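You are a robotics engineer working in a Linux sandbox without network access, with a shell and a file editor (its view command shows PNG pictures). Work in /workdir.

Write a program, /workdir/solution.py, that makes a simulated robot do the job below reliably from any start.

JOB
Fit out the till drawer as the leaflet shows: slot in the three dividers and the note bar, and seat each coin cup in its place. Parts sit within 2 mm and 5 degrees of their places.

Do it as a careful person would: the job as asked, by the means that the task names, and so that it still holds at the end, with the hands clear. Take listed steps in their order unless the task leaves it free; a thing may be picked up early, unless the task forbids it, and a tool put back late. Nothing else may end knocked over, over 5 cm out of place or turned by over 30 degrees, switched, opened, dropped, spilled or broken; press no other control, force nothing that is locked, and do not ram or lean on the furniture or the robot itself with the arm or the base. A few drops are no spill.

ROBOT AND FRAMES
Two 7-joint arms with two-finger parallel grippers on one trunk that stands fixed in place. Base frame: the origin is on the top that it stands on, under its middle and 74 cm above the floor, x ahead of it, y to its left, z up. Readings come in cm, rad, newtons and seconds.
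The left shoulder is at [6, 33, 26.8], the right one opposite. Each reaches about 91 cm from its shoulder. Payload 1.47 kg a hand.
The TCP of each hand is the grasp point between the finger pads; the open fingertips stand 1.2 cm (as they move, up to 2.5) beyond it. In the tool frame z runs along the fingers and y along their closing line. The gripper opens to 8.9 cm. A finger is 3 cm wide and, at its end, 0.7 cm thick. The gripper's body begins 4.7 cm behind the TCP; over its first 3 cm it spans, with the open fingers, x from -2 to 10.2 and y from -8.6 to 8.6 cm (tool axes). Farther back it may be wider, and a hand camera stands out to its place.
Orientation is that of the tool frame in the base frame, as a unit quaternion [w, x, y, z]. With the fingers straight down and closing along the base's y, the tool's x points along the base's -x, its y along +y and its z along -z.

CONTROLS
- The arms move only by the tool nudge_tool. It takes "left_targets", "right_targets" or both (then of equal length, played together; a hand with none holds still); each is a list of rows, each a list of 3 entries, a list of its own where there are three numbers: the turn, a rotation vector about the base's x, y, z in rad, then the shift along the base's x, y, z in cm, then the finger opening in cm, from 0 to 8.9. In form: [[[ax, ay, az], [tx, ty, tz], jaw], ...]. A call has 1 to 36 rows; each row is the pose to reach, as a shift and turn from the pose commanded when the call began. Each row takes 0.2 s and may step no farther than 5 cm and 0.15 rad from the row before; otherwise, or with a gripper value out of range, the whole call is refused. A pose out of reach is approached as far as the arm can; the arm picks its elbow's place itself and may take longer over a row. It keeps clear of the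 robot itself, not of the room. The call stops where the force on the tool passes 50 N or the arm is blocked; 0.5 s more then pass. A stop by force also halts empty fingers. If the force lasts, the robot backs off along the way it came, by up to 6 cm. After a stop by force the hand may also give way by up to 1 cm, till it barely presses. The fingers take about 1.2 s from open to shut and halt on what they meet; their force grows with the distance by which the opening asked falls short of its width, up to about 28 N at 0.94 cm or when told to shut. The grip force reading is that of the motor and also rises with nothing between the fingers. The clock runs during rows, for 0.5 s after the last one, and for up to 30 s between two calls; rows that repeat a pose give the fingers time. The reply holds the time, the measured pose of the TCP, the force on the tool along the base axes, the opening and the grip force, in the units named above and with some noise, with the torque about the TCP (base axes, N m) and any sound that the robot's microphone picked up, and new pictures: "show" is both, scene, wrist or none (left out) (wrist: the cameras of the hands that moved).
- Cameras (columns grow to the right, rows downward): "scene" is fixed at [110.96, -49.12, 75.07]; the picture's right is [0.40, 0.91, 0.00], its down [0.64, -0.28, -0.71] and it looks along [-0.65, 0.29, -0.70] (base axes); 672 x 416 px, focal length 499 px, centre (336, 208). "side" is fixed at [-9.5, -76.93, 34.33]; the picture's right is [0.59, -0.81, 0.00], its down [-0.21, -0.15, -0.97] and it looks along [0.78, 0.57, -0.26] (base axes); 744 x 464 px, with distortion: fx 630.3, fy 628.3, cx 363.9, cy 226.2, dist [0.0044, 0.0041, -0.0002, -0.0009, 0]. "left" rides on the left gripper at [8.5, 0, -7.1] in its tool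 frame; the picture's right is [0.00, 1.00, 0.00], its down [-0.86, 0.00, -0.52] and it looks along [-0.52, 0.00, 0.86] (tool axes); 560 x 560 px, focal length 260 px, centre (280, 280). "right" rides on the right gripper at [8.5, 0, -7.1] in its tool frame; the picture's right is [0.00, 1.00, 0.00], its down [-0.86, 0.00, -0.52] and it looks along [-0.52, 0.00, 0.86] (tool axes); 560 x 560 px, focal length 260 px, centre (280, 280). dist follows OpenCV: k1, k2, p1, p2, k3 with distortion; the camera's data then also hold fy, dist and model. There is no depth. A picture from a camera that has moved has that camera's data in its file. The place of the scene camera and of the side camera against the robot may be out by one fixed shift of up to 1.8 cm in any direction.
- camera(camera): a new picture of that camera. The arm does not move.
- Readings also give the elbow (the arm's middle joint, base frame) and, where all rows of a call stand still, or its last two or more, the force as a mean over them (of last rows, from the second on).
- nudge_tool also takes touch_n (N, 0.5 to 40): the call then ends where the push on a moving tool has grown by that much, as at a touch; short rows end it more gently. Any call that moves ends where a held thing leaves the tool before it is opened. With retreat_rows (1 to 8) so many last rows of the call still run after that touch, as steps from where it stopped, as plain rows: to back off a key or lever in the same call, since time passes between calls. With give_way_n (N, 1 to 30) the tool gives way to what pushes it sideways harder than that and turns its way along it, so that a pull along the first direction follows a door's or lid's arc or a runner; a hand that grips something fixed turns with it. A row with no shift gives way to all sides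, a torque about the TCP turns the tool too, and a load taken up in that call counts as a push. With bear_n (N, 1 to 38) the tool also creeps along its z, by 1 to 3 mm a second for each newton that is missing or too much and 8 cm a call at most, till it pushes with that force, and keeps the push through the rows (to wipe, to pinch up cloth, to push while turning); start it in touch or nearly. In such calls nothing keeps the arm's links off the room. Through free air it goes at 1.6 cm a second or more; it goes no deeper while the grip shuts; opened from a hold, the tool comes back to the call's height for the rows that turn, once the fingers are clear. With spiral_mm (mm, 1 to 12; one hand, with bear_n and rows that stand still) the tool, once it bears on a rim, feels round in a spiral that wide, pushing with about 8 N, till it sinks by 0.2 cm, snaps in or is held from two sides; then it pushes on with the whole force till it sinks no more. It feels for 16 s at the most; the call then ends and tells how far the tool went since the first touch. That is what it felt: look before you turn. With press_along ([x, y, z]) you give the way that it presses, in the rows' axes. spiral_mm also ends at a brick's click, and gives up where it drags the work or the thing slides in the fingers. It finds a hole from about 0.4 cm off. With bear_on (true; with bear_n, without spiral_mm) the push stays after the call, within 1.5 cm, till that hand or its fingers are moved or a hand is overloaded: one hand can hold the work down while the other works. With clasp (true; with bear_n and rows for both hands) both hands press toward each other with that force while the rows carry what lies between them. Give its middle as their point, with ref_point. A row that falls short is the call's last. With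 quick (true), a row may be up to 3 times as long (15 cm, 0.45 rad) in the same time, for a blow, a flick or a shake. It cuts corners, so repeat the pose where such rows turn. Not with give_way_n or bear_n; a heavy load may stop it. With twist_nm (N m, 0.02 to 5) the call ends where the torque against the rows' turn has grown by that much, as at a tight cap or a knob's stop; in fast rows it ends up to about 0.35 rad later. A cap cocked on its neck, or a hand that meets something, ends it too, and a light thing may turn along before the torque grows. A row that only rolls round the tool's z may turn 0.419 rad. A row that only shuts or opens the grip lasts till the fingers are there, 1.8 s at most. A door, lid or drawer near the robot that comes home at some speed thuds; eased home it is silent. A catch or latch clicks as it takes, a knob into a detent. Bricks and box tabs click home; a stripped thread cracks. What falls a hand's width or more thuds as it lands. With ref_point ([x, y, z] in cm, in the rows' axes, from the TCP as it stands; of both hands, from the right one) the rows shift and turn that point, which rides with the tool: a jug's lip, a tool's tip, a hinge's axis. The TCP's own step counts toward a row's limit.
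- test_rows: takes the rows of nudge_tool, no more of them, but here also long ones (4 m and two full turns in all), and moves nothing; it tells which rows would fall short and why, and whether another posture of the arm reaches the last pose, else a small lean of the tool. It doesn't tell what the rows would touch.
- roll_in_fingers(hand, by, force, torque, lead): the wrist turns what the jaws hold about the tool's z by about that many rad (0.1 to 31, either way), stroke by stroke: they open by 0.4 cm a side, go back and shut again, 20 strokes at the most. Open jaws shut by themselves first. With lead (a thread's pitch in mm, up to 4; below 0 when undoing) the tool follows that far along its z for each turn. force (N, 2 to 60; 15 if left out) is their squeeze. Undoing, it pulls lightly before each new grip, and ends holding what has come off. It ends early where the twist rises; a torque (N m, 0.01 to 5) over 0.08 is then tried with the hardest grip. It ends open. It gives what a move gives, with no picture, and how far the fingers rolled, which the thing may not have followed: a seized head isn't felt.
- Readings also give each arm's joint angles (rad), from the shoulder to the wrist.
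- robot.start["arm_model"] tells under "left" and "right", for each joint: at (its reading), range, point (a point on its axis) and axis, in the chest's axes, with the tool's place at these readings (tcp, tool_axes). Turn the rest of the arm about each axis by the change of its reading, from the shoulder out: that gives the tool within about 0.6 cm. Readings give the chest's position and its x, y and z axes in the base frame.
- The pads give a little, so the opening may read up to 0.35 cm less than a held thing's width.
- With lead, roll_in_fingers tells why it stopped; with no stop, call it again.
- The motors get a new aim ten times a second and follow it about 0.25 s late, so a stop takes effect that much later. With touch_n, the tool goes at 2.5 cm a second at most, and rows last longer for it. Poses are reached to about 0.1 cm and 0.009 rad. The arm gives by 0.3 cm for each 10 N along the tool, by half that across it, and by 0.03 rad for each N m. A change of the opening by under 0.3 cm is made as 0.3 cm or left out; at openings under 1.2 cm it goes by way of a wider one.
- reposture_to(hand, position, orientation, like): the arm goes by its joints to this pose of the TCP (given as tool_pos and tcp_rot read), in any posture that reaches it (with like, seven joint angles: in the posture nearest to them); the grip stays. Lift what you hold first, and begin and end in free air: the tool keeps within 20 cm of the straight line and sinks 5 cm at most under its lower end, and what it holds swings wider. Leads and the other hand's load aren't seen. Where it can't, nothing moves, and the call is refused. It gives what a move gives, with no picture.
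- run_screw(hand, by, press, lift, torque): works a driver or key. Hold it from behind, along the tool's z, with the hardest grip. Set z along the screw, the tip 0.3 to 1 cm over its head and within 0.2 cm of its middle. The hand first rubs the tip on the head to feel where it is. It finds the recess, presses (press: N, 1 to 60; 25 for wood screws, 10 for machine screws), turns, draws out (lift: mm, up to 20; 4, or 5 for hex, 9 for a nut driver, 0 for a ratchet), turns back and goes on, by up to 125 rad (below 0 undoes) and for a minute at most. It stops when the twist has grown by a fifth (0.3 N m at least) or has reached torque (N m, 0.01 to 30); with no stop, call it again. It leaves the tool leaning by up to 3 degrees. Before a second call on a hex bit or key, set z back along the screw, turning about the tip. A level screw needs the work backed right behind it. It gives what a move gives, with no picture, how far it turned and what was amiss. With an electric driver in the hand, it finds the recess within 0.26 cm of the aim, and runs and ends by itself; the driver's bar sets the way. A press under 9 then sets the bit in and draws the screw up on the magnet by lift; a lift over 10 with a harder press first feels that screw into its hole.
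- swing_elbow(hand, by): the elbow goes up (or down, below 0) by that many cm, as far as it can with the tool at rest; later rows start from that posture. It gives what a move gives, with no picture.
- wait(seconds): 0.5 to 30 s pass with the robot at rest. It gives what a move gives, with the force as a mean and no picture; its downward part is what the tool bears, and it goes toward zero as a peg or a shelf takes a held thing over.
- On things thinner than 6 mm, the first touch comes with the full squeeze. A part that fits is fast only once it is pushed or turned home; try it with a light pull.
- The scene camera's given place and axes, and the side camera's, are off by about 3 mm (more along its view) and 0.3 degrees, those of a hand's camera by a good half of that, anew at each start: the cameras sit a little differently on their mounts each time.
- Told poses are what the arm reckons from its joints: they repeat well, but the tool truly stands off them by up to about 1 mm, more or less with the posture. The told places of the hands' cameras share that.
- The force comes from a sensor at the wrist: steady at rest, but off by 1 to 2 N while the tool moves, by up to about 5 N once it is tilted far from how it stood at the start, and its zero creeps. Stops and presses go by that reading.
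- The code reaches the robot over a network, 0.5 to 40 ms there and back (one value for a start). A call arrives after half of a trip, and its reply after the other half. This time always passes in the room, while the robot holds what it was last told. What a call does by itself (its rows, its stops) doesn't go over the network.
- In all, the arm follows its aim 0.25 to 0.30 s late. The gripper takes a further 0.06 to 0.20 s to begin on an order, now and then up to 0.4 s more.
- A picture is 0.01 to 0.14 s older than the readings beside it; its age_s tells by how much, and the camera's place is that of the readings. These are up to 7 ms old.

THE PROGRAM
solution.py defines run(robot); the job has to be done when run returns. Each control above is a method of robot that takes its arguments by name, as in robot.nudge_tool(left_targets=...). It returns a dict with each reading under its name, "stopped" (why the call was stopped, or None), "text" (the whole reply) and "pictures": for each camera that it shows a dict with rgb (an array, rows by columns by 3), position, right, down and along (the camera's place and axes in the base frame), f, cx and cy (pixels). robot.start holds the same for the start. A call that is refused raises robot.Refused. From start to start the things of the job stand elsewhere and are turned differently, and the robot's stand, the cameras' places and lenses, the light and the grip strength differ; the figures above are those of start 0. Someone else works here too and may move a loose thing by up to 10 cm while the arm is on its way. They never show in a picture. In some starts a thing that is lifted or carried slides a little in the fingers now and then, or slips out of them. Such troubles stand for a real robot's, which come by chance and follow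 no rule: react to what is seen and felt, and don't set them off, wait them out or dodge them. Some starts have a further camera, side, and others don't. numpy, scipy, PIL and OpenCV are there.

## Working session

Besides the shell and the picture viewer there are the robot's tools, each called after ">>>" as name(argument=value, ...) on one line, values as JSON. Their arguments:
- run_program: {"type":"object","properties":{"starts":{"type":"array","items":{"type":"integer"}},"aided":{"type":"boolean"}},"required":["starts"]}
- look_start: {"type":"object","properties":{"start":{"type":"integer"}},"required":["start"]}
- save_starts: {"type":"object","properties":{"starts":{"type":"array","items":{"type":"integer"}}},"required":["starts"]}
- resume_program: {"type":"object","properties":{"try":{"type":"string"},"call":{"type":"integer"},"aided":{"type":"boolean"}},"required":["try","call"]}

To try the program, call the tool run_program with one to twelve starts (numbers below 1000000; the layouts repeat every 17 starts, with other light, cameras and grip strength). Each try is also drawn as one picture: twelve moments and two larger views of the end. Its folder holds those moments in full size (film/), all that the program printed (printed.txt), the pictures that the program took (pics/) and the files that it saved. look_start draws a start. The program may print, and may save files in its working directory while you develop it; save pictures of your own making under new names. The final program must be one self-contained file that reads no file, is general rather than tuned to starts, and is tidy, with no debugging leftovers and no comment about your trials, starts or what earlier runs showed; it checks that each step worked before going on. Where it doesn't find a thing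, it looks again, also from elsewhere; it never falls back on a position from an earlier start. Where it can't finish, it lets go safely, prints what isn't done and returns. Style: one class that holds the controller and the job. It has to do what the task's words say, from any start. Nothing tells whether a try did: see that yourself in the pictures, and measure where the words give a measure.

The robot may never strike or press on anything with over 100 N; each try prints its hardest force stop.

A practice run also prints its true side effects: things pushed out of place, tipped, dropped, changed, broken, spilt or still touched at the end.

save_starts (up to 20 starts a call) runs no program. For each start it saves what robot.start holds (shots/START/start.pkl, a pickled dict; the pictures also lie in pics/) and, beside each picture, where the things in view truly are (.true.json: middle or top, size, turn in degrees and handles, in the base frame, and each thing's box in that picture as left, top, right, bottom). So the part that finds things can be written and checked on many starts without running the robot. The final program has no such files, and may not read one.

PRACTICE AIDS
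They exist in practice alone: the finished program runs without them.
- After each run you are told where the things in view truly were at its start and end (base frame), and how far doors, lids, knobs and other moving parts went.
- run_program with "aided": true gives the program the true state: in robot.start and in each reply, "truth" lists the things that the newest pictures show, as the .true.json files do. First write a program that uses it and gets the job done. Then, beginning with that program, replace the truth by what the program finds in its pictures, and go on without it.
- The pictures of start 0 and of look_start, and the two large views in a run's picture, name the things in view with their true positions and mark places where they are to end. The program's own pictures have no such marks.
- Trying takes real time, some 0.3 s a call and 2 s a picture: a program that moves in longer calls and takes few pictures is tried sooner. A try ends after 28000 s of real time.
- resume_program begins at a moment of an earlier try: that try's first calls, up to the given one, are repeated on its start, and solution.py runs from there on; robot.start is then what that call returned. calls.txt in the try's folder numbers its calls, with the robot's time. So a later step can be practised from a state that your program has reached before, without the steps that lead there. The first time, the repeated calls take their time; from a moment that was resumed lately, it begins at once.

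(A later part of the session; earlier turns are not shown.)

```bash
            self.untwist()
            self.look_at(middle_of(self.drawer), np.pi)
            self.check_seats(self.parts)
            return True
        elif not self.rack.known and loose[0].shape is not CUP:
            self.find_rack()
        elif unknown:
            self.find(unknown[0])
        else:
            self.untwist()
            self.pick([part for part in loose if part.shape is loose[0].shape])
        return False

    def make_room(self):
        """Bring both hands up and the left one out of the way."""
        self.rise(15)
        self.rise(35, "left")
        self.park_left()
        self.untwist()

    def recover(self):
        """After a trouble: clear the hands, and forget where the things were that may have moved."""
        self.lookout_views = {}
        if len(self.held) == 2:
            self.let_go(next(iter(self.held)))
        if "left" not in self.held:
            for thing in (self.drawer, self.rack, *self.parts):
                thing.known = thing.seat is not None or any(thing is hold.part for hold in self.held.values())
            self.make_room()

    def give_up(self):
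        """Lower what the hands hold till it touches, let go of it, and tell what is left to do."""
        for hand in list(self.held):
            try:
                self.feel_to(moved(self.aim[hand], -transform(self.held[hand].part.pose, self.held[hand].part.shape.corners)[:, 2].min() * UP), 6, hand=hand)
                self.let_go(hand)
            except (RuntimeError, self.robot.Refused) as trouble:
                print(trouble)
        self.rise(20)
        print("Not done:", ", ".join(part.name for part in self.parts if part.seat is None) or "the last check")

    def run(self):
        troubles, troubled = 0, False
        for _ in range(MOST_STEPS):
            try:
                if troubled:
                    self.recover()
                troubled = False
                if self.next_step():
                    return
            except (RuntimeError, self.robot.Refused) as trouble:
                print(trouble)
                troubles, troubled = troubles + 1, True
                if troubles == MOST_TROUBLES:
                    break
        self.give_up()


def run(robot):
    TillFitter(robot).run()
EOF
python - <<'EOF'
p='/workdir/src/a_geometry.py'; s=open(p).read()
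s=s.replace("# Spots to look at,","""# How far the drawer may be off where it was last seen, likewise.
DRAWER_PLAY = (0.2, 0.2, 0.1, 0.002, 0.002, 0.01)
# Spots to look at,""")
s=s.replace("UP = np.array([0.0, 0.0, 1.0])\n","TABLE_EDGE = -41\nMOST_STEPS, MOST_TROUBLES = 120, 4\nUP = np.array([0.0, 0.0, 1.0])\n")
open(p,'w').write(s)
p='/workdir/src/z_dev.py'; s=open(p).read()
s=s.replace("[(t.name, t.pose, t.ground, t.known) for t in (self.drawer, *self.parts)]","[(t.name, t.pose, 0, t.known) for t in (self.drawer, *self.parts, self.rack)]")
a=s.index("_hook('search'"); b=s.index("_hook('confirm'")
s=s[:a]+'''for _n in ('search_slat', 'search_cup'): _hook(_n, lambda s, r, part, spot: f"{part.name} {tuple(map(int,spot))} {r[0]:.2f} {_fmt(SimpleNamespace(shape=part.shape,pose=r[1]))}" + (' '+_dump(s, [v for k,v in s.lookout_views.items() if k[0]==spot], part.name) if r[0] < .86 or len(s.lookout_views)>2 else ''))
_hook('find_rack', lambda s, r: f"{_fmt(s.rack)} {[int(p.known) for p in s.parts]}")
_hook('seat_error', lambda s, r, views, part: f"{part.name} {r:.2f} {agreement(views, part, s.known()):.2f}")
_hook('choose', lambda s, r, goals: f"{None if r is None else r[:3,3].round(1)}")
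_hook('drag', lambda s, r, part: f"{part.name} F {s.reading['right_wrist_force']}")
_hook('set_jaw', lambda s, r, o, hand='right': f"{hand} {o:.1f} -> {s.width(hand)} F {s.reading['right_wrist_force']} {s.reading['left_wrist_force']}")
'''+s[b:]
a=s.index("_hook('free_spots'"); b=s.index("_hook('bring_left'")
s=s[:a]+s[b:]
s=s.replace('''f"tool {r[0].tool[:3,3].round(1)} z {r[0].tool[:3,2].round(2)} w {r[0].width:.1f} goal {r[1]}"''','''f"tool {r.tool[:3,3].round(1)} z {r.tool[:3,2].round(2)} w {r.width:.1f}/{r.opening:.1f}"''')
a=s.index("_ps = plain_spots"); b=s.index("for _n in ('take'")
s=s[:a]+s[b:]
s=s.replace("'recover', 'bring_nearer')","'recover', 'grip', 'check_seats', 'hand_to_left', 'take_from_left')")
open(p,'w').write(s)
EOF
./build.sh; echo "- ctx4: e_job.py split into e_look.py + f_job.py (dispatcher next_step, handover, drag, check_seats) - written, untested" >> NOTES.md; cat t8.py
```

```text
left [[-3.05433, 3.05433], [-2.02458, 2.05949], [-3.05433, 3.05433], [-0.05236, 3.15905], [-3.05433, 3.05433], [-1.65806, 3.10669], [-3.05433, 3.05433]]
right [[-3.05433, 3.05433], [-2.02458, 2.05949], [-3.05433, 3.05433], [-0.05236, 3.15905], [-3.05433, 3.05433], [-1.65806, 3.10669], [-3.05433, 3.05433]]
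1621 solution.py
# offline: which cups / slats have a plan, from the truth
exec(open('t4.py').read()); exec(''.join(open(f).read() for f in sorted(glob.glob('src/[a-y]_*.py'))))
import os
for s in sorted(map(int,os.listdir('shots'))):
    if s>16: continue
    T={}; 
    for t in truth(s): T.setdefault(t['name'],{})[tuple(t['centre'])]=t
    f=TillFitter(NS(start=pickle.load(open(f'shots/{s}/start.pkl','rb')))); f.reachable=lambda *a:True
    d=list(T['till drawer'].values())[0]; yaw=np.radians(d['yaw']); P=make_pose((*d['centre'][:2],0),yaw*UP)@make_pose((0,1,0)); f.set_drawer(P)
    nd=list(T['birch note divider'].values())
    for p in f.parts:
        t=nd.pop() if 'note div' in p.name else list(T[[k for k in T if p.name.split()[0] in k and p.name.split()[-1] in k][0]].values())[0]
        p.pose=make_pose(t['centre'],np.radians(t['yaw']+(90 if p.shape is CUP else 0))*UP)@make_pose(-p.shape.middle); p.known=True; p.tilt=t['tilt']
        if p.shape is not CUP: p.ground=1.9
    out=[]; t0=time.time()
    for p in f.parts:
        pl=f.free_places(p); r=f.plan(p,seating_grasps(p.shape),[P@q for q in pl])
        if r: out.append(f"{r[0].tool[0,3]:.0f}/{np.arcsin(r[0].tool[0,2]):.1f}"+('t' if p.tilt>3 else ''))
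        else:
            r2=f.plan(p,cup_grasps(),[make_pose((24,-2,0),y*UP) for y in np.arange(8)*np.pi/4])
            out.append('STAGE'+(f"{np.arccos(-r2[0].tool[2,2]):.1f}" if r2 else 'NONE')+('t' if p.tilt>3 else ''))
        p.seat=pl[r[1] if r else 0]; f.set_drawer(P)
    print(s,out,round(time.time()-t0))
```

```bash
cd /workdir; ls; wc -l src/*.py; cat build.sh rs.sh
```

```text
base.py
build.sh
data
dc.py
dd.py
dev_drop.py
drawers.pkl
ls_truth.py
mont.py
pics
rs.sh
runs
shots
solution.py
src
src_ctx4a
start0
sv.py
t1.py
t10.py
t11.py
t2.py
t3.py
t4.py
t5.py
t6.py
t7.py
t8.py
t9.py
tl.py
v
v1.py
v2.py
  426 src/a_geometry.py
  214 src/b_vision.py
  203 src/c_search.py
  172 src/d_motion.py
  211 src/e_look.py
  336 src/f_job.py
   59 src/z_dev.py
 1621 total
#!/bin/sh
# build.sh [final]
cd /workdir
if [ "$1" = final ]; then cat src/[a-y]_*.py > solution.py; else cat src/[a-z]_*.py > solution.py; fi
python -c "import ast;ast.parse(open('solution.py').read())" && wc -l solution.py
#!/bin/sh
# rs.sh RUN DUMP : solution.py = sources + dev hook + state of that dump; the test body (def test(f)) comes on stdin
cd /workdir
cat src/[a-z]_*.py > solution.py
python - "$1" "$2" <<'PY' >> solution.py
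import pickle,sys
d=pickle.load(open(f'runs/{sys.argv[1]}/d{int(sys.argv[2]):03d}.pkl','rb'))
print("TH =", [(n,p.tolist(),g,k) for n,p,g,k in d[2]])
print("MOUNT =", d[1][0].mount.pose.tolist(), ",", d[1][0].mount.gain.tolist())
PY
cat >> solution.py <<'PY'
def _run(robot):
    robot.start.setdefault('arm_model', {h:{'point':[[6,y,0]]} for h,y in (('left',33),('right',-33))})
    f = TillFitter(robot)
    f.mount['right'].pose, f.mount['right'].gain = np.array(MOUNT[0]), np.array(MOUNT[1])
    for t,(n,p,g,k) in zip((f.drawer,*f.parts),TH): t.pose,t.ground,t.known=np.array(p),g,k
    for t in f.parts:
        for pl in t.places:
            if t.known and apart(t.shape, t.pose, f.drawer.pose@pl) < .01: t.seat = pl
    f.jaw = {h: (0 if robot.start[h+'_grip_force']>8 else robot.start[h+'_width']) for h in f.jaw}
    test(f)
def hold(f, part):
    grip = inverse(f.tool()) @ part.pose
    g = min(seating_grasps(part.shape)+cup_grasps()*(part.shape is CUP), key=lambda g: apart(part.shape, inverse(g.tool), grip))
    f.held['right'] = SimpleNamespace(part=part, grasp=g, width=f.width(), grip=gripped(grip, g), first_grip=gripped(grip, g)); part.ground = 0
def snapshot(f, name, cam='scene'):
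    cv2.imwrite(name+'.jpg', np.asarray(f.robot.camera(camera=cam)['pictures'][cam]['rgb'])[:,:,::-1])
PY
cat >> solution.py
python -c "import ast;ast.parse(open('solution.py').read())"
```

```bash
cd /workdir; cat src/a_geometry.py
```

```text
"""Fit out the till drawer: coin divider, two note dividers, note bar, then the three coin cups.

Every thing has a model of edges and boxes. Its pose is found by fitting the edges to the pictures
of the hand cameras. The right hand does the work and the left hand lends a second view.
Lengths are in cm, angles in rad, and poses are 4 x 4 matrices in the base frame.
"""
from copy import copy
from itertools import islice, product
from types import SimpleNamespace

import cv2
import numpy as np
from scipy.optimize import least_squares
from scipy.spatial import cKDTree
from scipy.spatial.transform import Rotation

# The drawer's frame: origin on the table under its middle, x to the right, y away from the knob.
OUTER_X, OUTER_Y, INNER_X, INNER_Y = 12.27, 11.97, 11.4, 11.1
RIM_Z, FLOOR_Z = 5.6, 0.6
GROOVE_DEPTH, PLAY = 0.4, 0.05
NOTE_X, COIN_Y, BAR_Y, CUP_Y = 3.9, -5.2, 4.0, -8.3
CUP_X = {"red": -7.8, "yellow": 0.0, "blue": 7.8}

# A part's frame: origin under its middle, z up, and y the line along which the jaws close on it.
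DIVIDER_HEIGHT, DIVIDER_HALF, NOTCH_DEPTH = 4.5, 0.3, 0.8
BAR_HEIGHT, BAR_HALF = 1.8, 0.6
CUP_HALF_X, CUP_HALF_Y, CUP_RIM, CUP_WALL, CUP_TAPER = 2.72, 3.52, 3.4, 0.27, 0.08
TAB_TOP, TAB_HALF = 4.8, 0.235
BOARD_TOP = 1.2

# The rack's frame: origin on the table under its middle, y along its slots, x toward the bar's rests.
RACK_HALF_X, RACK_HALF_Y, RACK_TOP = 9.25, 13.25, 1.8
SLOT_X, SLOT_FLOOR, REST_X, REST_TOP = (-6.52, -2.21, 2.1), 0.6, 6.5, 2.6

# Each cup's hue, its tolerance at full saturation and the least saturation, once birch has its own tint.
CUP_HUES = {"red": (0, 20, 0.4), "yellow": (50, 21, 0.46), "blue": (224, 32, 0.34)}
BIRCH_TINT = np.array([1.08, 1.0, 0.87])

CAMERA_IN_TOOL = np.array([8.5, 0.0, -7.0])
JAW_OPEN = 8.9
PAD_IN_TOOL, FLANGE_IN_TOOL, FINGER_HALF = 1.2, -24.7, 1.65
CLEAR_Z, CARRY_Z = 7.2, 9.5
HANDOVER = (38, -17, 21)
# How far a held part may be off its known pose in the fingers: shifts and turns in its own axes.
FIRM_GRIP = (0.08, 0.05, 0.08, 0.003, 0.006, 0.004)
# How far the drawer may be off where it was last seen, likewise.
DRAWER_PLAY = (0.2, 0.2, 0.1, 0.002, 0.002, 0.01)
# Spots to look at, which between them cover the right hand's part of the table.
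LOOKOUTS = [(28, -21), (53, -19), (77, -22), (40, -31), (40, -9), (65, -31), (65, -9), (20, -9), (84, -10), (84, -31)]
TABLE_EDGE = -41
MOST_STEPS, MOST_TROUBLES = 120, 4
UP = np.array([0.0, 0.0, 1.0])


# ---------------------------------------------------------------------------------------- poses

def make_pose(shift=(0, 0, 0), turn=(0, 0, 0)):
    pose = np.eye(4)
    pose[:3, :3] = Rotation.from_rotvec(turn).as_matrix()
    pose[:3, 3] = shift
    return pose


def inverse(pose):
    result = np.eye(4)
    result[:3, :3] = pose[:3, :3].T
    result[:3, 3] = -pose[:3, 3] @ pose[:3, :3]
    return result


def transform(pose, points):
    return np.asarray(points, float) @ pose[:3, :3].T + pose[:3, 3]


def moved(pose, shift=(0, 0, 0), turn=(0, 0, 0)):
    """The pose shifted, and turned about its own origin, in base axes."""
    result = make_pose(turn=turn) @ pose
    result[:3, 3] = pose[:3, 3] + shift
    return result


def turned(pose, point, turn):
    """The pose turned about a point, in base axes."""
    return make_pose(point, turn) @ make_pose(-np.asarray(point, float)) @ pose


def backed(pose, distance):
    """A tool's pose drawn back along its fingers."""
    return pose @ make_pose((0, 0, -distance))


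def difference(goal, start):
    """The shift and the turn, in base axes, that lead from start to goal."""
    turn = Rotation.from_matrix(goal[:3, :3] @ start[:3, :3].T).as_rotvec()
    return goal[:3, 3] - start[:3, 3], turn


def offset(pose, reference):
    """Shift and turn of a pose in the reference's own axes, as six numbers."""
    return np.concatenate(difference(inverse(reference) @ pose, np.eye(4)))


def unit(vectors):
    return vectors / np.maximum(np.linalg.norm(vectors, axis=-1, keepdims=True), 1e-9)


def wrap(angle):
    return (angle + np.pi) % (2 * np.pi) - np.pi


def heading(vector):
    return np.arctan2(vector[1], vector[0])


def direction(yaw):
    return np.array([np.cos(yaw), np.sin(yaw), 0.0])


def hand_pose(position, yaw, lean=0.0):
    """Fingers down, the camera looking along the heading yaw, the fingertips leaning that way."""
    return make_pose(position, (0, 0, yaw)) @ make_pose(turn=(0, np.pi - lean, 0))


def viewing_pose(camera_position, yaw, lean=0.0):
    return hand_pose(camera_position, yaw, lean) @ make_pose(-CAMERA_IN_TOOL)


# --------------------------------------------------------------------------------------- shapes

def outline(points):
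    return list(zip(points, points[1:] + points[:1]))


def rectangle(half_x, half_y, z):
    return [(-half_x, -half_y, z), (half_x, -half_y, z), (half_x, half_y, z), (-half_x, half_y, z)]


def prism_edges(profile, half):
    """Edges of an outline in x and z that is drawn out along y."""
    near, far = ([(x, y, z) for x, z in profile] for y in (-half, half))
    return outline(near) + outline(far) + list(zip(near, far))


def wall_boxes(outer_x, outer_y, inner_x, inner_y, floor, rim):
    boxes = [((-outer_x, -outer_y, 0), (outer_x, outer_y, floor))]
    for side in (-1, 1):
        boxes.append(((side * inner_x, -outer_y, 0), (side * outer_x, outer_y, rim)))
        boxes.append(((-outer_x, side * inner_y, 0), (outer_x, side * outer_y, rim)))
    return boxes


def box_corners(boxes):
    return boxes[:, list(product((0, 1), repeat=3)), (0, 1, 2)].reshape(-1, 3)


def make_shape(edges, boxes):
    """A shape has edges to be seen by, boxes that hide what lies behind, and dots for the hand to keep off."""
    boxes = np.sort(np.array(boxes, float), axis=1)
    low, high = boxes[:, 0].min(0), boxes[:, 1].max(0)
    dots = [np.linspace(a, b, 2 + int(np.linalg.norm(np.subtract(b, a)) / 0.7)) for a, b in edges]
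    return SimpleNamespace(edges=np.array(edges, float), boxes=boxes, dots=np.concatenate([*dots, box_corners(boxes)]),
                           high=high, middle=(low + high) / 2, corners=box_corners(np.array([(low, high)])))


def slat_shape(length, half, height, cuts=(), veneer=0.0):
    """A slat with cuts (x, half width, lower and upper end of the wood left), ordered along x.

    A dark veneer makes the light top look narrower than the slat.
    """
    spans, x = [], -length / 2
    for middle, width, low, high in cuts:
        spans += [(x, middle - width, 0, height), (middle - width, middle + width, low, high)]
        x = middle + width
    spans.append((x, length / 2, 0, height))
    profile = [(x, low) for a, b, low, _ in spans for x in (a, b)]
    profile += [(x, high) for a, b, _, high in spans[::-1] for x in (b, a)]
    profile = [point for point in profile if profile.count(point) == 1]
    edges = np.array(prism_edges(profile, half))
    edges[np.all(edges[..., 2] == height, axis=1)] *= (1, 1 - veneer / half, 1)
    return make_shape(edges, [((a, -half, low), (b, half, high)) for a, b, low, high in spans])


def drawer_shape():
    narrow, wide = DIVIDER_HALF + PLAY, BAR_HALF + PLAY
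    edges = outline(rectangle(OUTER_X, OUTER_Y, RIM_Z))
    edges += list(zip(rectangle(OUTER_X, OUTER_Y, FLOOR_Z), rectangle(OUTER_X, OUTER_Y, RIM_Z)))
    boxes = wall_boxes(OUTER_X, OUTER_Y, INNER_X + GROOVE_DEPTH, INNER_Y + GROOVE_DEPTH, FLOOR_Z, RIM_Z)
    boxes.append(((-1.1, -OUTER_Y - 2, 1.7), (1.1, -OUTER_Y, 3.9)))
    walls = (([0, 1, 2], INNER_X, INNER_Y, ((-NOTE_X, narrow), (NOTE_X, narrow))),
             ([1, 0, 2], INNER_Y, INNER_X, ((COIN_Y, narrow), (BAR_Y, wide))))
    for (axes, end, distance, grooves), side in product(walls, (-1, 1)):
        face, back = side * distance, side * (distance + GROOVE_DEPTH)
        lips = [middle + way * width for middle, width in grooves for way in (-1, 1)]
        lands = list(zip([-end] + lips[1::2], lips[::2] + [end]))
        lines = [((a, face, RIM_Z), (b, face, RIM_Z)) for a, b in lands]
        lines += [((a, back, RIM_Z), (b, back, RIM_Z)) for a, b in zip(lips[::2], lips[1::2])]
        lines += [((a, face, RIM_Z), (a, back, RIM_Z)) for a in lips]
        lines += [((a, face, RIM_Z), (a, face, FLOOR_Z + 0.5)) for a in lips]
        edges += list(np.array(lines)[..., axes])
        boxes += list(np.array([((a, face, 0), (b, back, RIM_Z)) for a, b in lands])[..., axes])
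    return make_shape(edges, boxes)


def rack_shape():
    """Only the edges of tops count, as the dark sides may not stand out from the table."""
    half_width, half_length = 0.33, 11.95
    edges = outline(rectangle(RACK_HALF_X, RACK_HALF_Y, RACK_TOP))
    boxes = wall_boxes(RACK_HALF_X, RACK_HALF_Y, -SLOT_X[0] + half_width, half_length, SLOT_FLOOR, RACK_TOP)
    for x, next_x in zip(SLOT_X, (*SLOT_X[1:], RACK_HALF_X)):
        edges += list(np.add(outline(rectangle(half_width, half_length, RACK_TOP)), (x, 0, 0)))
        boxes.append(((x + half_width, -RACK_HALF_Y, 0), (next_x - half_width, RACK_HALF_Y, RACK_TOP)))
    for y in (-7, 7):
        edges += list(np.add(outline(rectangle(1.5, 0.5, REST_TOP)), (REST_X, y, 0)))
        boxes.append(((REST_X - 1.5, y - 0.5, RACK_TOP), (REST_X + 1.5, y + 0.5, REST_TOP)))
    return make_shape(edges, boxes)


def cup_shape():
    inner_x, inner_y, shoulder = CUP_HALF_X - CUP_WALL, CUP_HALF_Y - CUP_WALL, CUP_RIM - 0.08
    tab = [(-inner_x, 0.1), (-inner_x, shoulder), (-1.6, shoulder), (-1.2, TAB_TOP)]
    tab += [(-x, z) for x, z in tab[::-1]]
    edges = [(a, b) for a, b in prism_edges(tab, TAB_HALF) if min(abs(a[0]), abs(b[0])) < inner_x]
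    edges += outline(rectangle(CUP_HALF_X, CUP_HALF_Y, CUP_RIM)) + outline(rectangle(inner_x, inner_y, CUP_RIM))
    foot = rectangle(CUP_HALF_X - CUP_TAPER, CUP_HALF_Y - CUP_TAPER, 0)
    edges += outline(foot) + list(zip(foot, rectangle(CUP_HALF_X - 0.04, CUP_HALF_Y - 0.04, CUP_RIM)))
    boxes = wall_boxes(CUP_HALF_X - CUP_TAPER, CUP_HALF_Y - CUP_TAPER, inner_x, inner_y, CUP_WALL, CUP_RIM)
    boxes += [((-inner_x, -TAB_HALF, 0), (inner_x, TAB_HALF, shoulder)),
              ((-1.2, -TAB_HALF, 0), (1.2, TAB_HALF, TAB_TOP))]
    return make_shape(edges, boxes)


def fingertip_reach(jaw):
    """How far the fingertips stand beyond the TCP at this opening."""
    return np.interp(jaw, (0, 2.5, 5, 7, JAW_OPEN), (2.4, 2.45, 2.25, 1.85, 1.2))


def gripper_boxes(jaw):
    """The hand as boxes in the tool frame; the camera is the last of them."""
    tip, boxes = fingertip_reach(jaw), []
    for side in (-1, 1):
        pad = side * jaw / 2
        for half, thick, upper, lower in ((FINGER_HALF, 0.75, tip - 1.7, tip), (FINGER_HALF, 1.3, tip - 4.0, tip - 1.7),
                                          (2.0, 2.2, tip - 5.2, tip - 4.0), (2.0, 4.6, -7.0, tip - 5.2)):
            boxes.append(((-half, pad, upper), (half, pad + side * thick, lower)))
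    boxes += [((-4.0, -6.0, -25.0), (4.0, 6.0, -5.0)), ((4.0, -2.5, -12.0), (10.2, 2.5, -4.7))]
    return np.sort(np.array(boxes), axis=1)


DRAWER = drawer_shape()
RACK = rack_shape()
CUP = cup_shape()
COIN_DIVIDER = slat_shape(23.5, DIVIDER_HALF, DIVIDER_HEIGHT,
                          [(x, DIVIDER_HALF + PLAY, 0, DIVIDER_HEIGHT / 2) for x in (-NOTE_X, NOTE_X)], 0.06)
NOTE_DIVIDER = slat_shape(22.9, DIVIDER_HALF, DIVIDER_HEIGHT,
                          [(COIN_Y, DIVIDER_HALF + PLAY, DIVIDER_HEIGHT / 2, DIVIDER_HEIGHT),
                           (BAR_Y, BAR_HALF + PLAY, 0, DIVIDER_HEIGHT - NOTCH_DEPTH)])
NOTE_BAR = slat_shape(23.5, BAR_HALF, BAR_HEIGHT)


def make_part(name, shape, places=(), homes=(), colour=None):
    """A thing of the job. places are its right poses in the drawer, homes those that it may have in the rack.

    Its pose counts only while it is known. seat is the place that it has been put in.
    """
    return SimpleNamespace(name=name, shape=shape, places=places, homes=homes, colour=colour,
                           pose=np.eye(4), known=False, seat=None)


def make_parts():
    """The parts in the order of the leaflet. Their homes allow for a rack that is taken the wrong way round."""
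    def either_way(position, yaw):
        return [make_pose(position, (yaw + turn) * UP) for turn in (0, np.pi)]

    slots = [pose for x in (*SLOT_X, REST_X) for pose in either_way((x, 0, SLOT_FLOOR), np.pi / 2)]
    rests = [make_pose((x, 0, REST_TOP), np.pi / 2 * UP) for x in (-REST_X, REST_X)]
    note_places = [make_pose((x, 0, FLOOR_Z), np.pi / 2 * UP) for x in (-NOTE_X, NOTE_X)]
    bar_places = either_way((0, BAR_Y, FLOOR_Z + DIVIDER_HEIGHT - NOTCH_DEPTH), 0)
    return [make_part("coin divider", COIN_DIVIDER, either_way((0, COIN_Y, FLOOR_Z), 0), slots[::2]),
            make_part("first note divider", NOTE_DIVIDER, note_places, slots),
            make_part("second note divider", NOTE_DIVIDER, note_places, slots),
            make_part("note bar", NOTE_BAR, bar_places, rests),
            *(make_part(colour + " cup", CUP, either_way((x, CUP_Y, FLOOR_Z), np.pi / 2), colour=colour)
              for colour, x in CUP_X.items())]


def middle_of(thing):
    return transform(thing.pose, thing.shape.middle)


def flips(shape, pose):
    """The pose, and the three others in which the shape fills the same box."""
    return [turned(pose, transform(pose, shape.middle), np.pi * axis) for axis in (0 * UP, *pose[:3, :3].T)]


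def floor_under(part):
    """The height to which the fingers must not come down, since a cup may stand on or against its board."""
    on_table = transform(part.pose, part.shape.corners)[:, 2].min() < 0.4 and part.pose[2, 2] > 0.99
    return BOARD_TOP if part.shape is CUP and not on_table else 0.0


def grounded(shape, pose, z=0.0):
    """The pose raised or lowered till the shape's lowest point is at the height z."""
    return moved(pose, (z - transform(pose, shape.dots)[:, 2].min()) * UP)


def apart(shape, pose, other):
    """How far the shape's corners move at the most from one pose to the other."""
    return np.linalg.norm(transform(pose, shape.corners) - transform(other, shape.corners), axis=1).max()


def pinches(axis, pads, width, openings):
    """The ways to close the jaws along one of a part's axes, from all round it, with the pads' middle at a pad.

    Each has the tool's pose in the part's frame. Later pads and openings count as second best.
    """
    closing, across = np.eye(3)[axis], np.eye(3)[[axis - 2, axis - 1]]
    grasps = []
    for (rank, pad), (tight, opening) in product(enumerate(pads), enumerate(openings)):
        for side, angle in product((1, -1), np.arange(64) * np.pi / 32):
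            tool, along = make_pose(pad), np.array([np.cos(angle), np.sin(angle)]) @ across
            tool[:3, :3] = np.stack([np.cross(side * closing, along), side * closing, along], 1)
            grasps.append(SimpleNamespace(tool=backed(tool, PAD_IN_TOOL), width=width, opening=opening,
                                          cost=0.25 * rank + 0.6 * tight))
    return grasps


def seating_grasps(shape):
    """The ways to hold a shape so that it can go into the drawer, the deepest first."""
    if shape is CUP:
        pads = [(x, 0, z + abs(x)) for z in (CUP_RIM - 0.7, CUP_RIM + 0.1) for x in (0, -0.4, 0.4)]
        return [grasp for grasp in pinches(1, pads, 2 * TAB_HALF, [1.9]) if grasp.tool[2, 2] < -0.7]
    width, z = 2 * shape.high[1], max(shape.high[2] - 1.5, 1.0)
    pads = [(x, 0, z + rise) for x in (0, -1.2, 1.2, -2.4, 2.4, -4, 4) for rise in (0, 0.3)]
    return [grasp for grasp in pinches(1, pads, width, [width + 1.8]) if grasp.tool[2, 2] < -0.87]


def cup_grasps():
    """The ways to hold a cup by its outside, however it lies."""
    grasps = []
    for axis, half in enumerate((CUP_HALF_X, CUP_HALF_Y)):
        pads = [np.roll((0, shift), axis).tolist() + [z] for shift in (0, -1.5, 1.5) for z in (1.9, 2.4, 1.2)]
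        grasps += pinches(axis, pads, 2 * half - 0.08, [2 * half + 1.8, 2 * half + 1.0])
    return grasps


def slat_grasps(shape, leans=(0, -0.2, 0.2)):
    """The ways to hold a slat anywhere along it, however it lies: by its faces, or by its edges, also askew."""
    by_faces = [(roll, depth, 0.1 * rank) for roll in (-np.pi / 2, np.pi / 2)
                for rank, depth in enumerate(np.array([2.7, 1.5, 1.1]).clip(0, shape.high[2] - 0.2) - shape.middle[2])]
    by_edges = [(roll + skew, abs(np.cos(skew)) * shape.high[1] + abs(np.sin(skew)) * shape.middle[2] + beyond,
                 0.3 + 4 * abs(skew) + 0.5 * rank) for roll, skew in product((0, np.pi), (0, -0.25, 0.25, -0.5, 0.5))
                for rank, beyond in enumerate((0.7, -0.1, -0.22))]
    along, grasps = np.eye(3)[0], []
    for (roll, depth, cost), lean, side in product(by_faces + by_edges, leans, (1, -1)):
        inward = np.array([0, np.cos(roll), np.sin(roll)])
        closing, fingers = side * np.cross(along, inward), np.cos(lean) * inward + np.sin(lean) * along
        width = 2 * np.abs(closing) @ (shape.high - shape.middle)
        for x, room in product(np.linspace(-10.5, 10.5, 15), (1.6, 0.8)):
            tool = make_pose(shape.middle + x * along + (depth - FINGER_HALF * abs(lean)) * inward)
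            tool[:3, :3] = np.stack([np.cross(closing, fingers), closing, fingers], 1)
            grasps.append(SimpleNamespace(tool=backed(tool, fingertip_reach(width)), width=width, opening=width + room,
                                          cost=cost + 0.1 * abs(x) + 4 * abs(lean) - room))
    return grasps


def end_grasps(shape, end):
    """The two ways to hold one end of a slat with the fingers along it."""
    width, pad = 2 * shape.high[1], (end * (shape.high[0] - 1.5), 0, shape.middle[2])
    return [grasp for grasp in pinches(1, [pad], width, [width + 3]) if end * grasp.tool[0, 2] < -0.999]


def offered(shape, end, roll):
    """The pose in which a slat changes hands: one end is raised toward the left arm, and it is rolled from upright."""
    pose = make_pose(HANDOVER, 1.9 * UP) @ make_pose(turn=(0, -0.6, 0)) @ make_pose(turn=(roll, 0, 0))
    return pose @ make_pose(turn=(end < 0) * np.pi * UP) @ make_pose(-shape.middle)


def gripped(grip, grasp):
    """The part's pose in the tool frame as the pads force it: it can only slide and turn between them."""
    slide = offset(inverse(grip), grasp.tool) * (1, 0, 1, 0, 1, 0)
    return inverse(grasp.tool @ make_pose(slide[:3], slide[3:]))


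def lean_of(pose):
    """How far a tool's fingers point away from straight down."""
    return np.arccos(np.clip(-pose[2, 2], -1, 1))


def hand_corners(pose, jaw):
    return transform(pose, box_corners(gripper_boxes(jaw)))


def hands_apart(pose, other):
    """The least distance between the middle lines of two hands and their cameras."""
    points = [(0, 0, z) for z in range(-35, 1, 5)] + [CAMERA_IN_TOOL]
    return cKDTree(transform(pose, points)).query(transform(other, points))[0].min()


def within(points, pose, boxes, margin):
    """Which of the points lie within the margin of one of the boxes at this pose."""
    local = transform(inverse(pose), points)[:, None]
    return np.all((local > boxes[:, 0] - margin) & (local < boxes[:, 1] + margin), axis=2).any(axis=1)


def buried(shape, pose, things):
    """The share of a shape's core that lies inside the things or under the table's top."""
    core = transform(pose, shape.middle + (shape.dots - shape.middle) * (0.95, 0.2, 0.6))
    return np.any([core[:, 2] < 0, *(within(core, t.pose, t.shape.boxes, 0) for t in things)], axis=0).mean()


def rested(shape, pose, things):
    """The pose raised by the little that it may have been seen too low, till it lies on the things or the table."""
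    for rise in np.arange(0, 0.31, 0.03):
        dots = transform(moved(pose, rise * UP), shape.dots)
        if dots[:, 2].min() > 0 and not any(within(dots, t.pose, t.shape.boxes, -0.01).any() for t in things):
            return moved(pose, rise * UP)
    return pose


def hand_clears(pose, jaw, things, floor=0.0, margin=0.12):
    """Whether the hand at this pose and opening is clear of the things and above the floor."""
    boxes, corners = gripper_boxes(jaw), hand_corners(pose, jaw)
    return corners[:, 2].min() > floor + margin and not any(
        within(corners, thing.pose, thing.shape.boxes, margin).any()
        or within(transform(thing.pose, thing.shape.dots), pose, boxes, margin).any() for thing in things)
```

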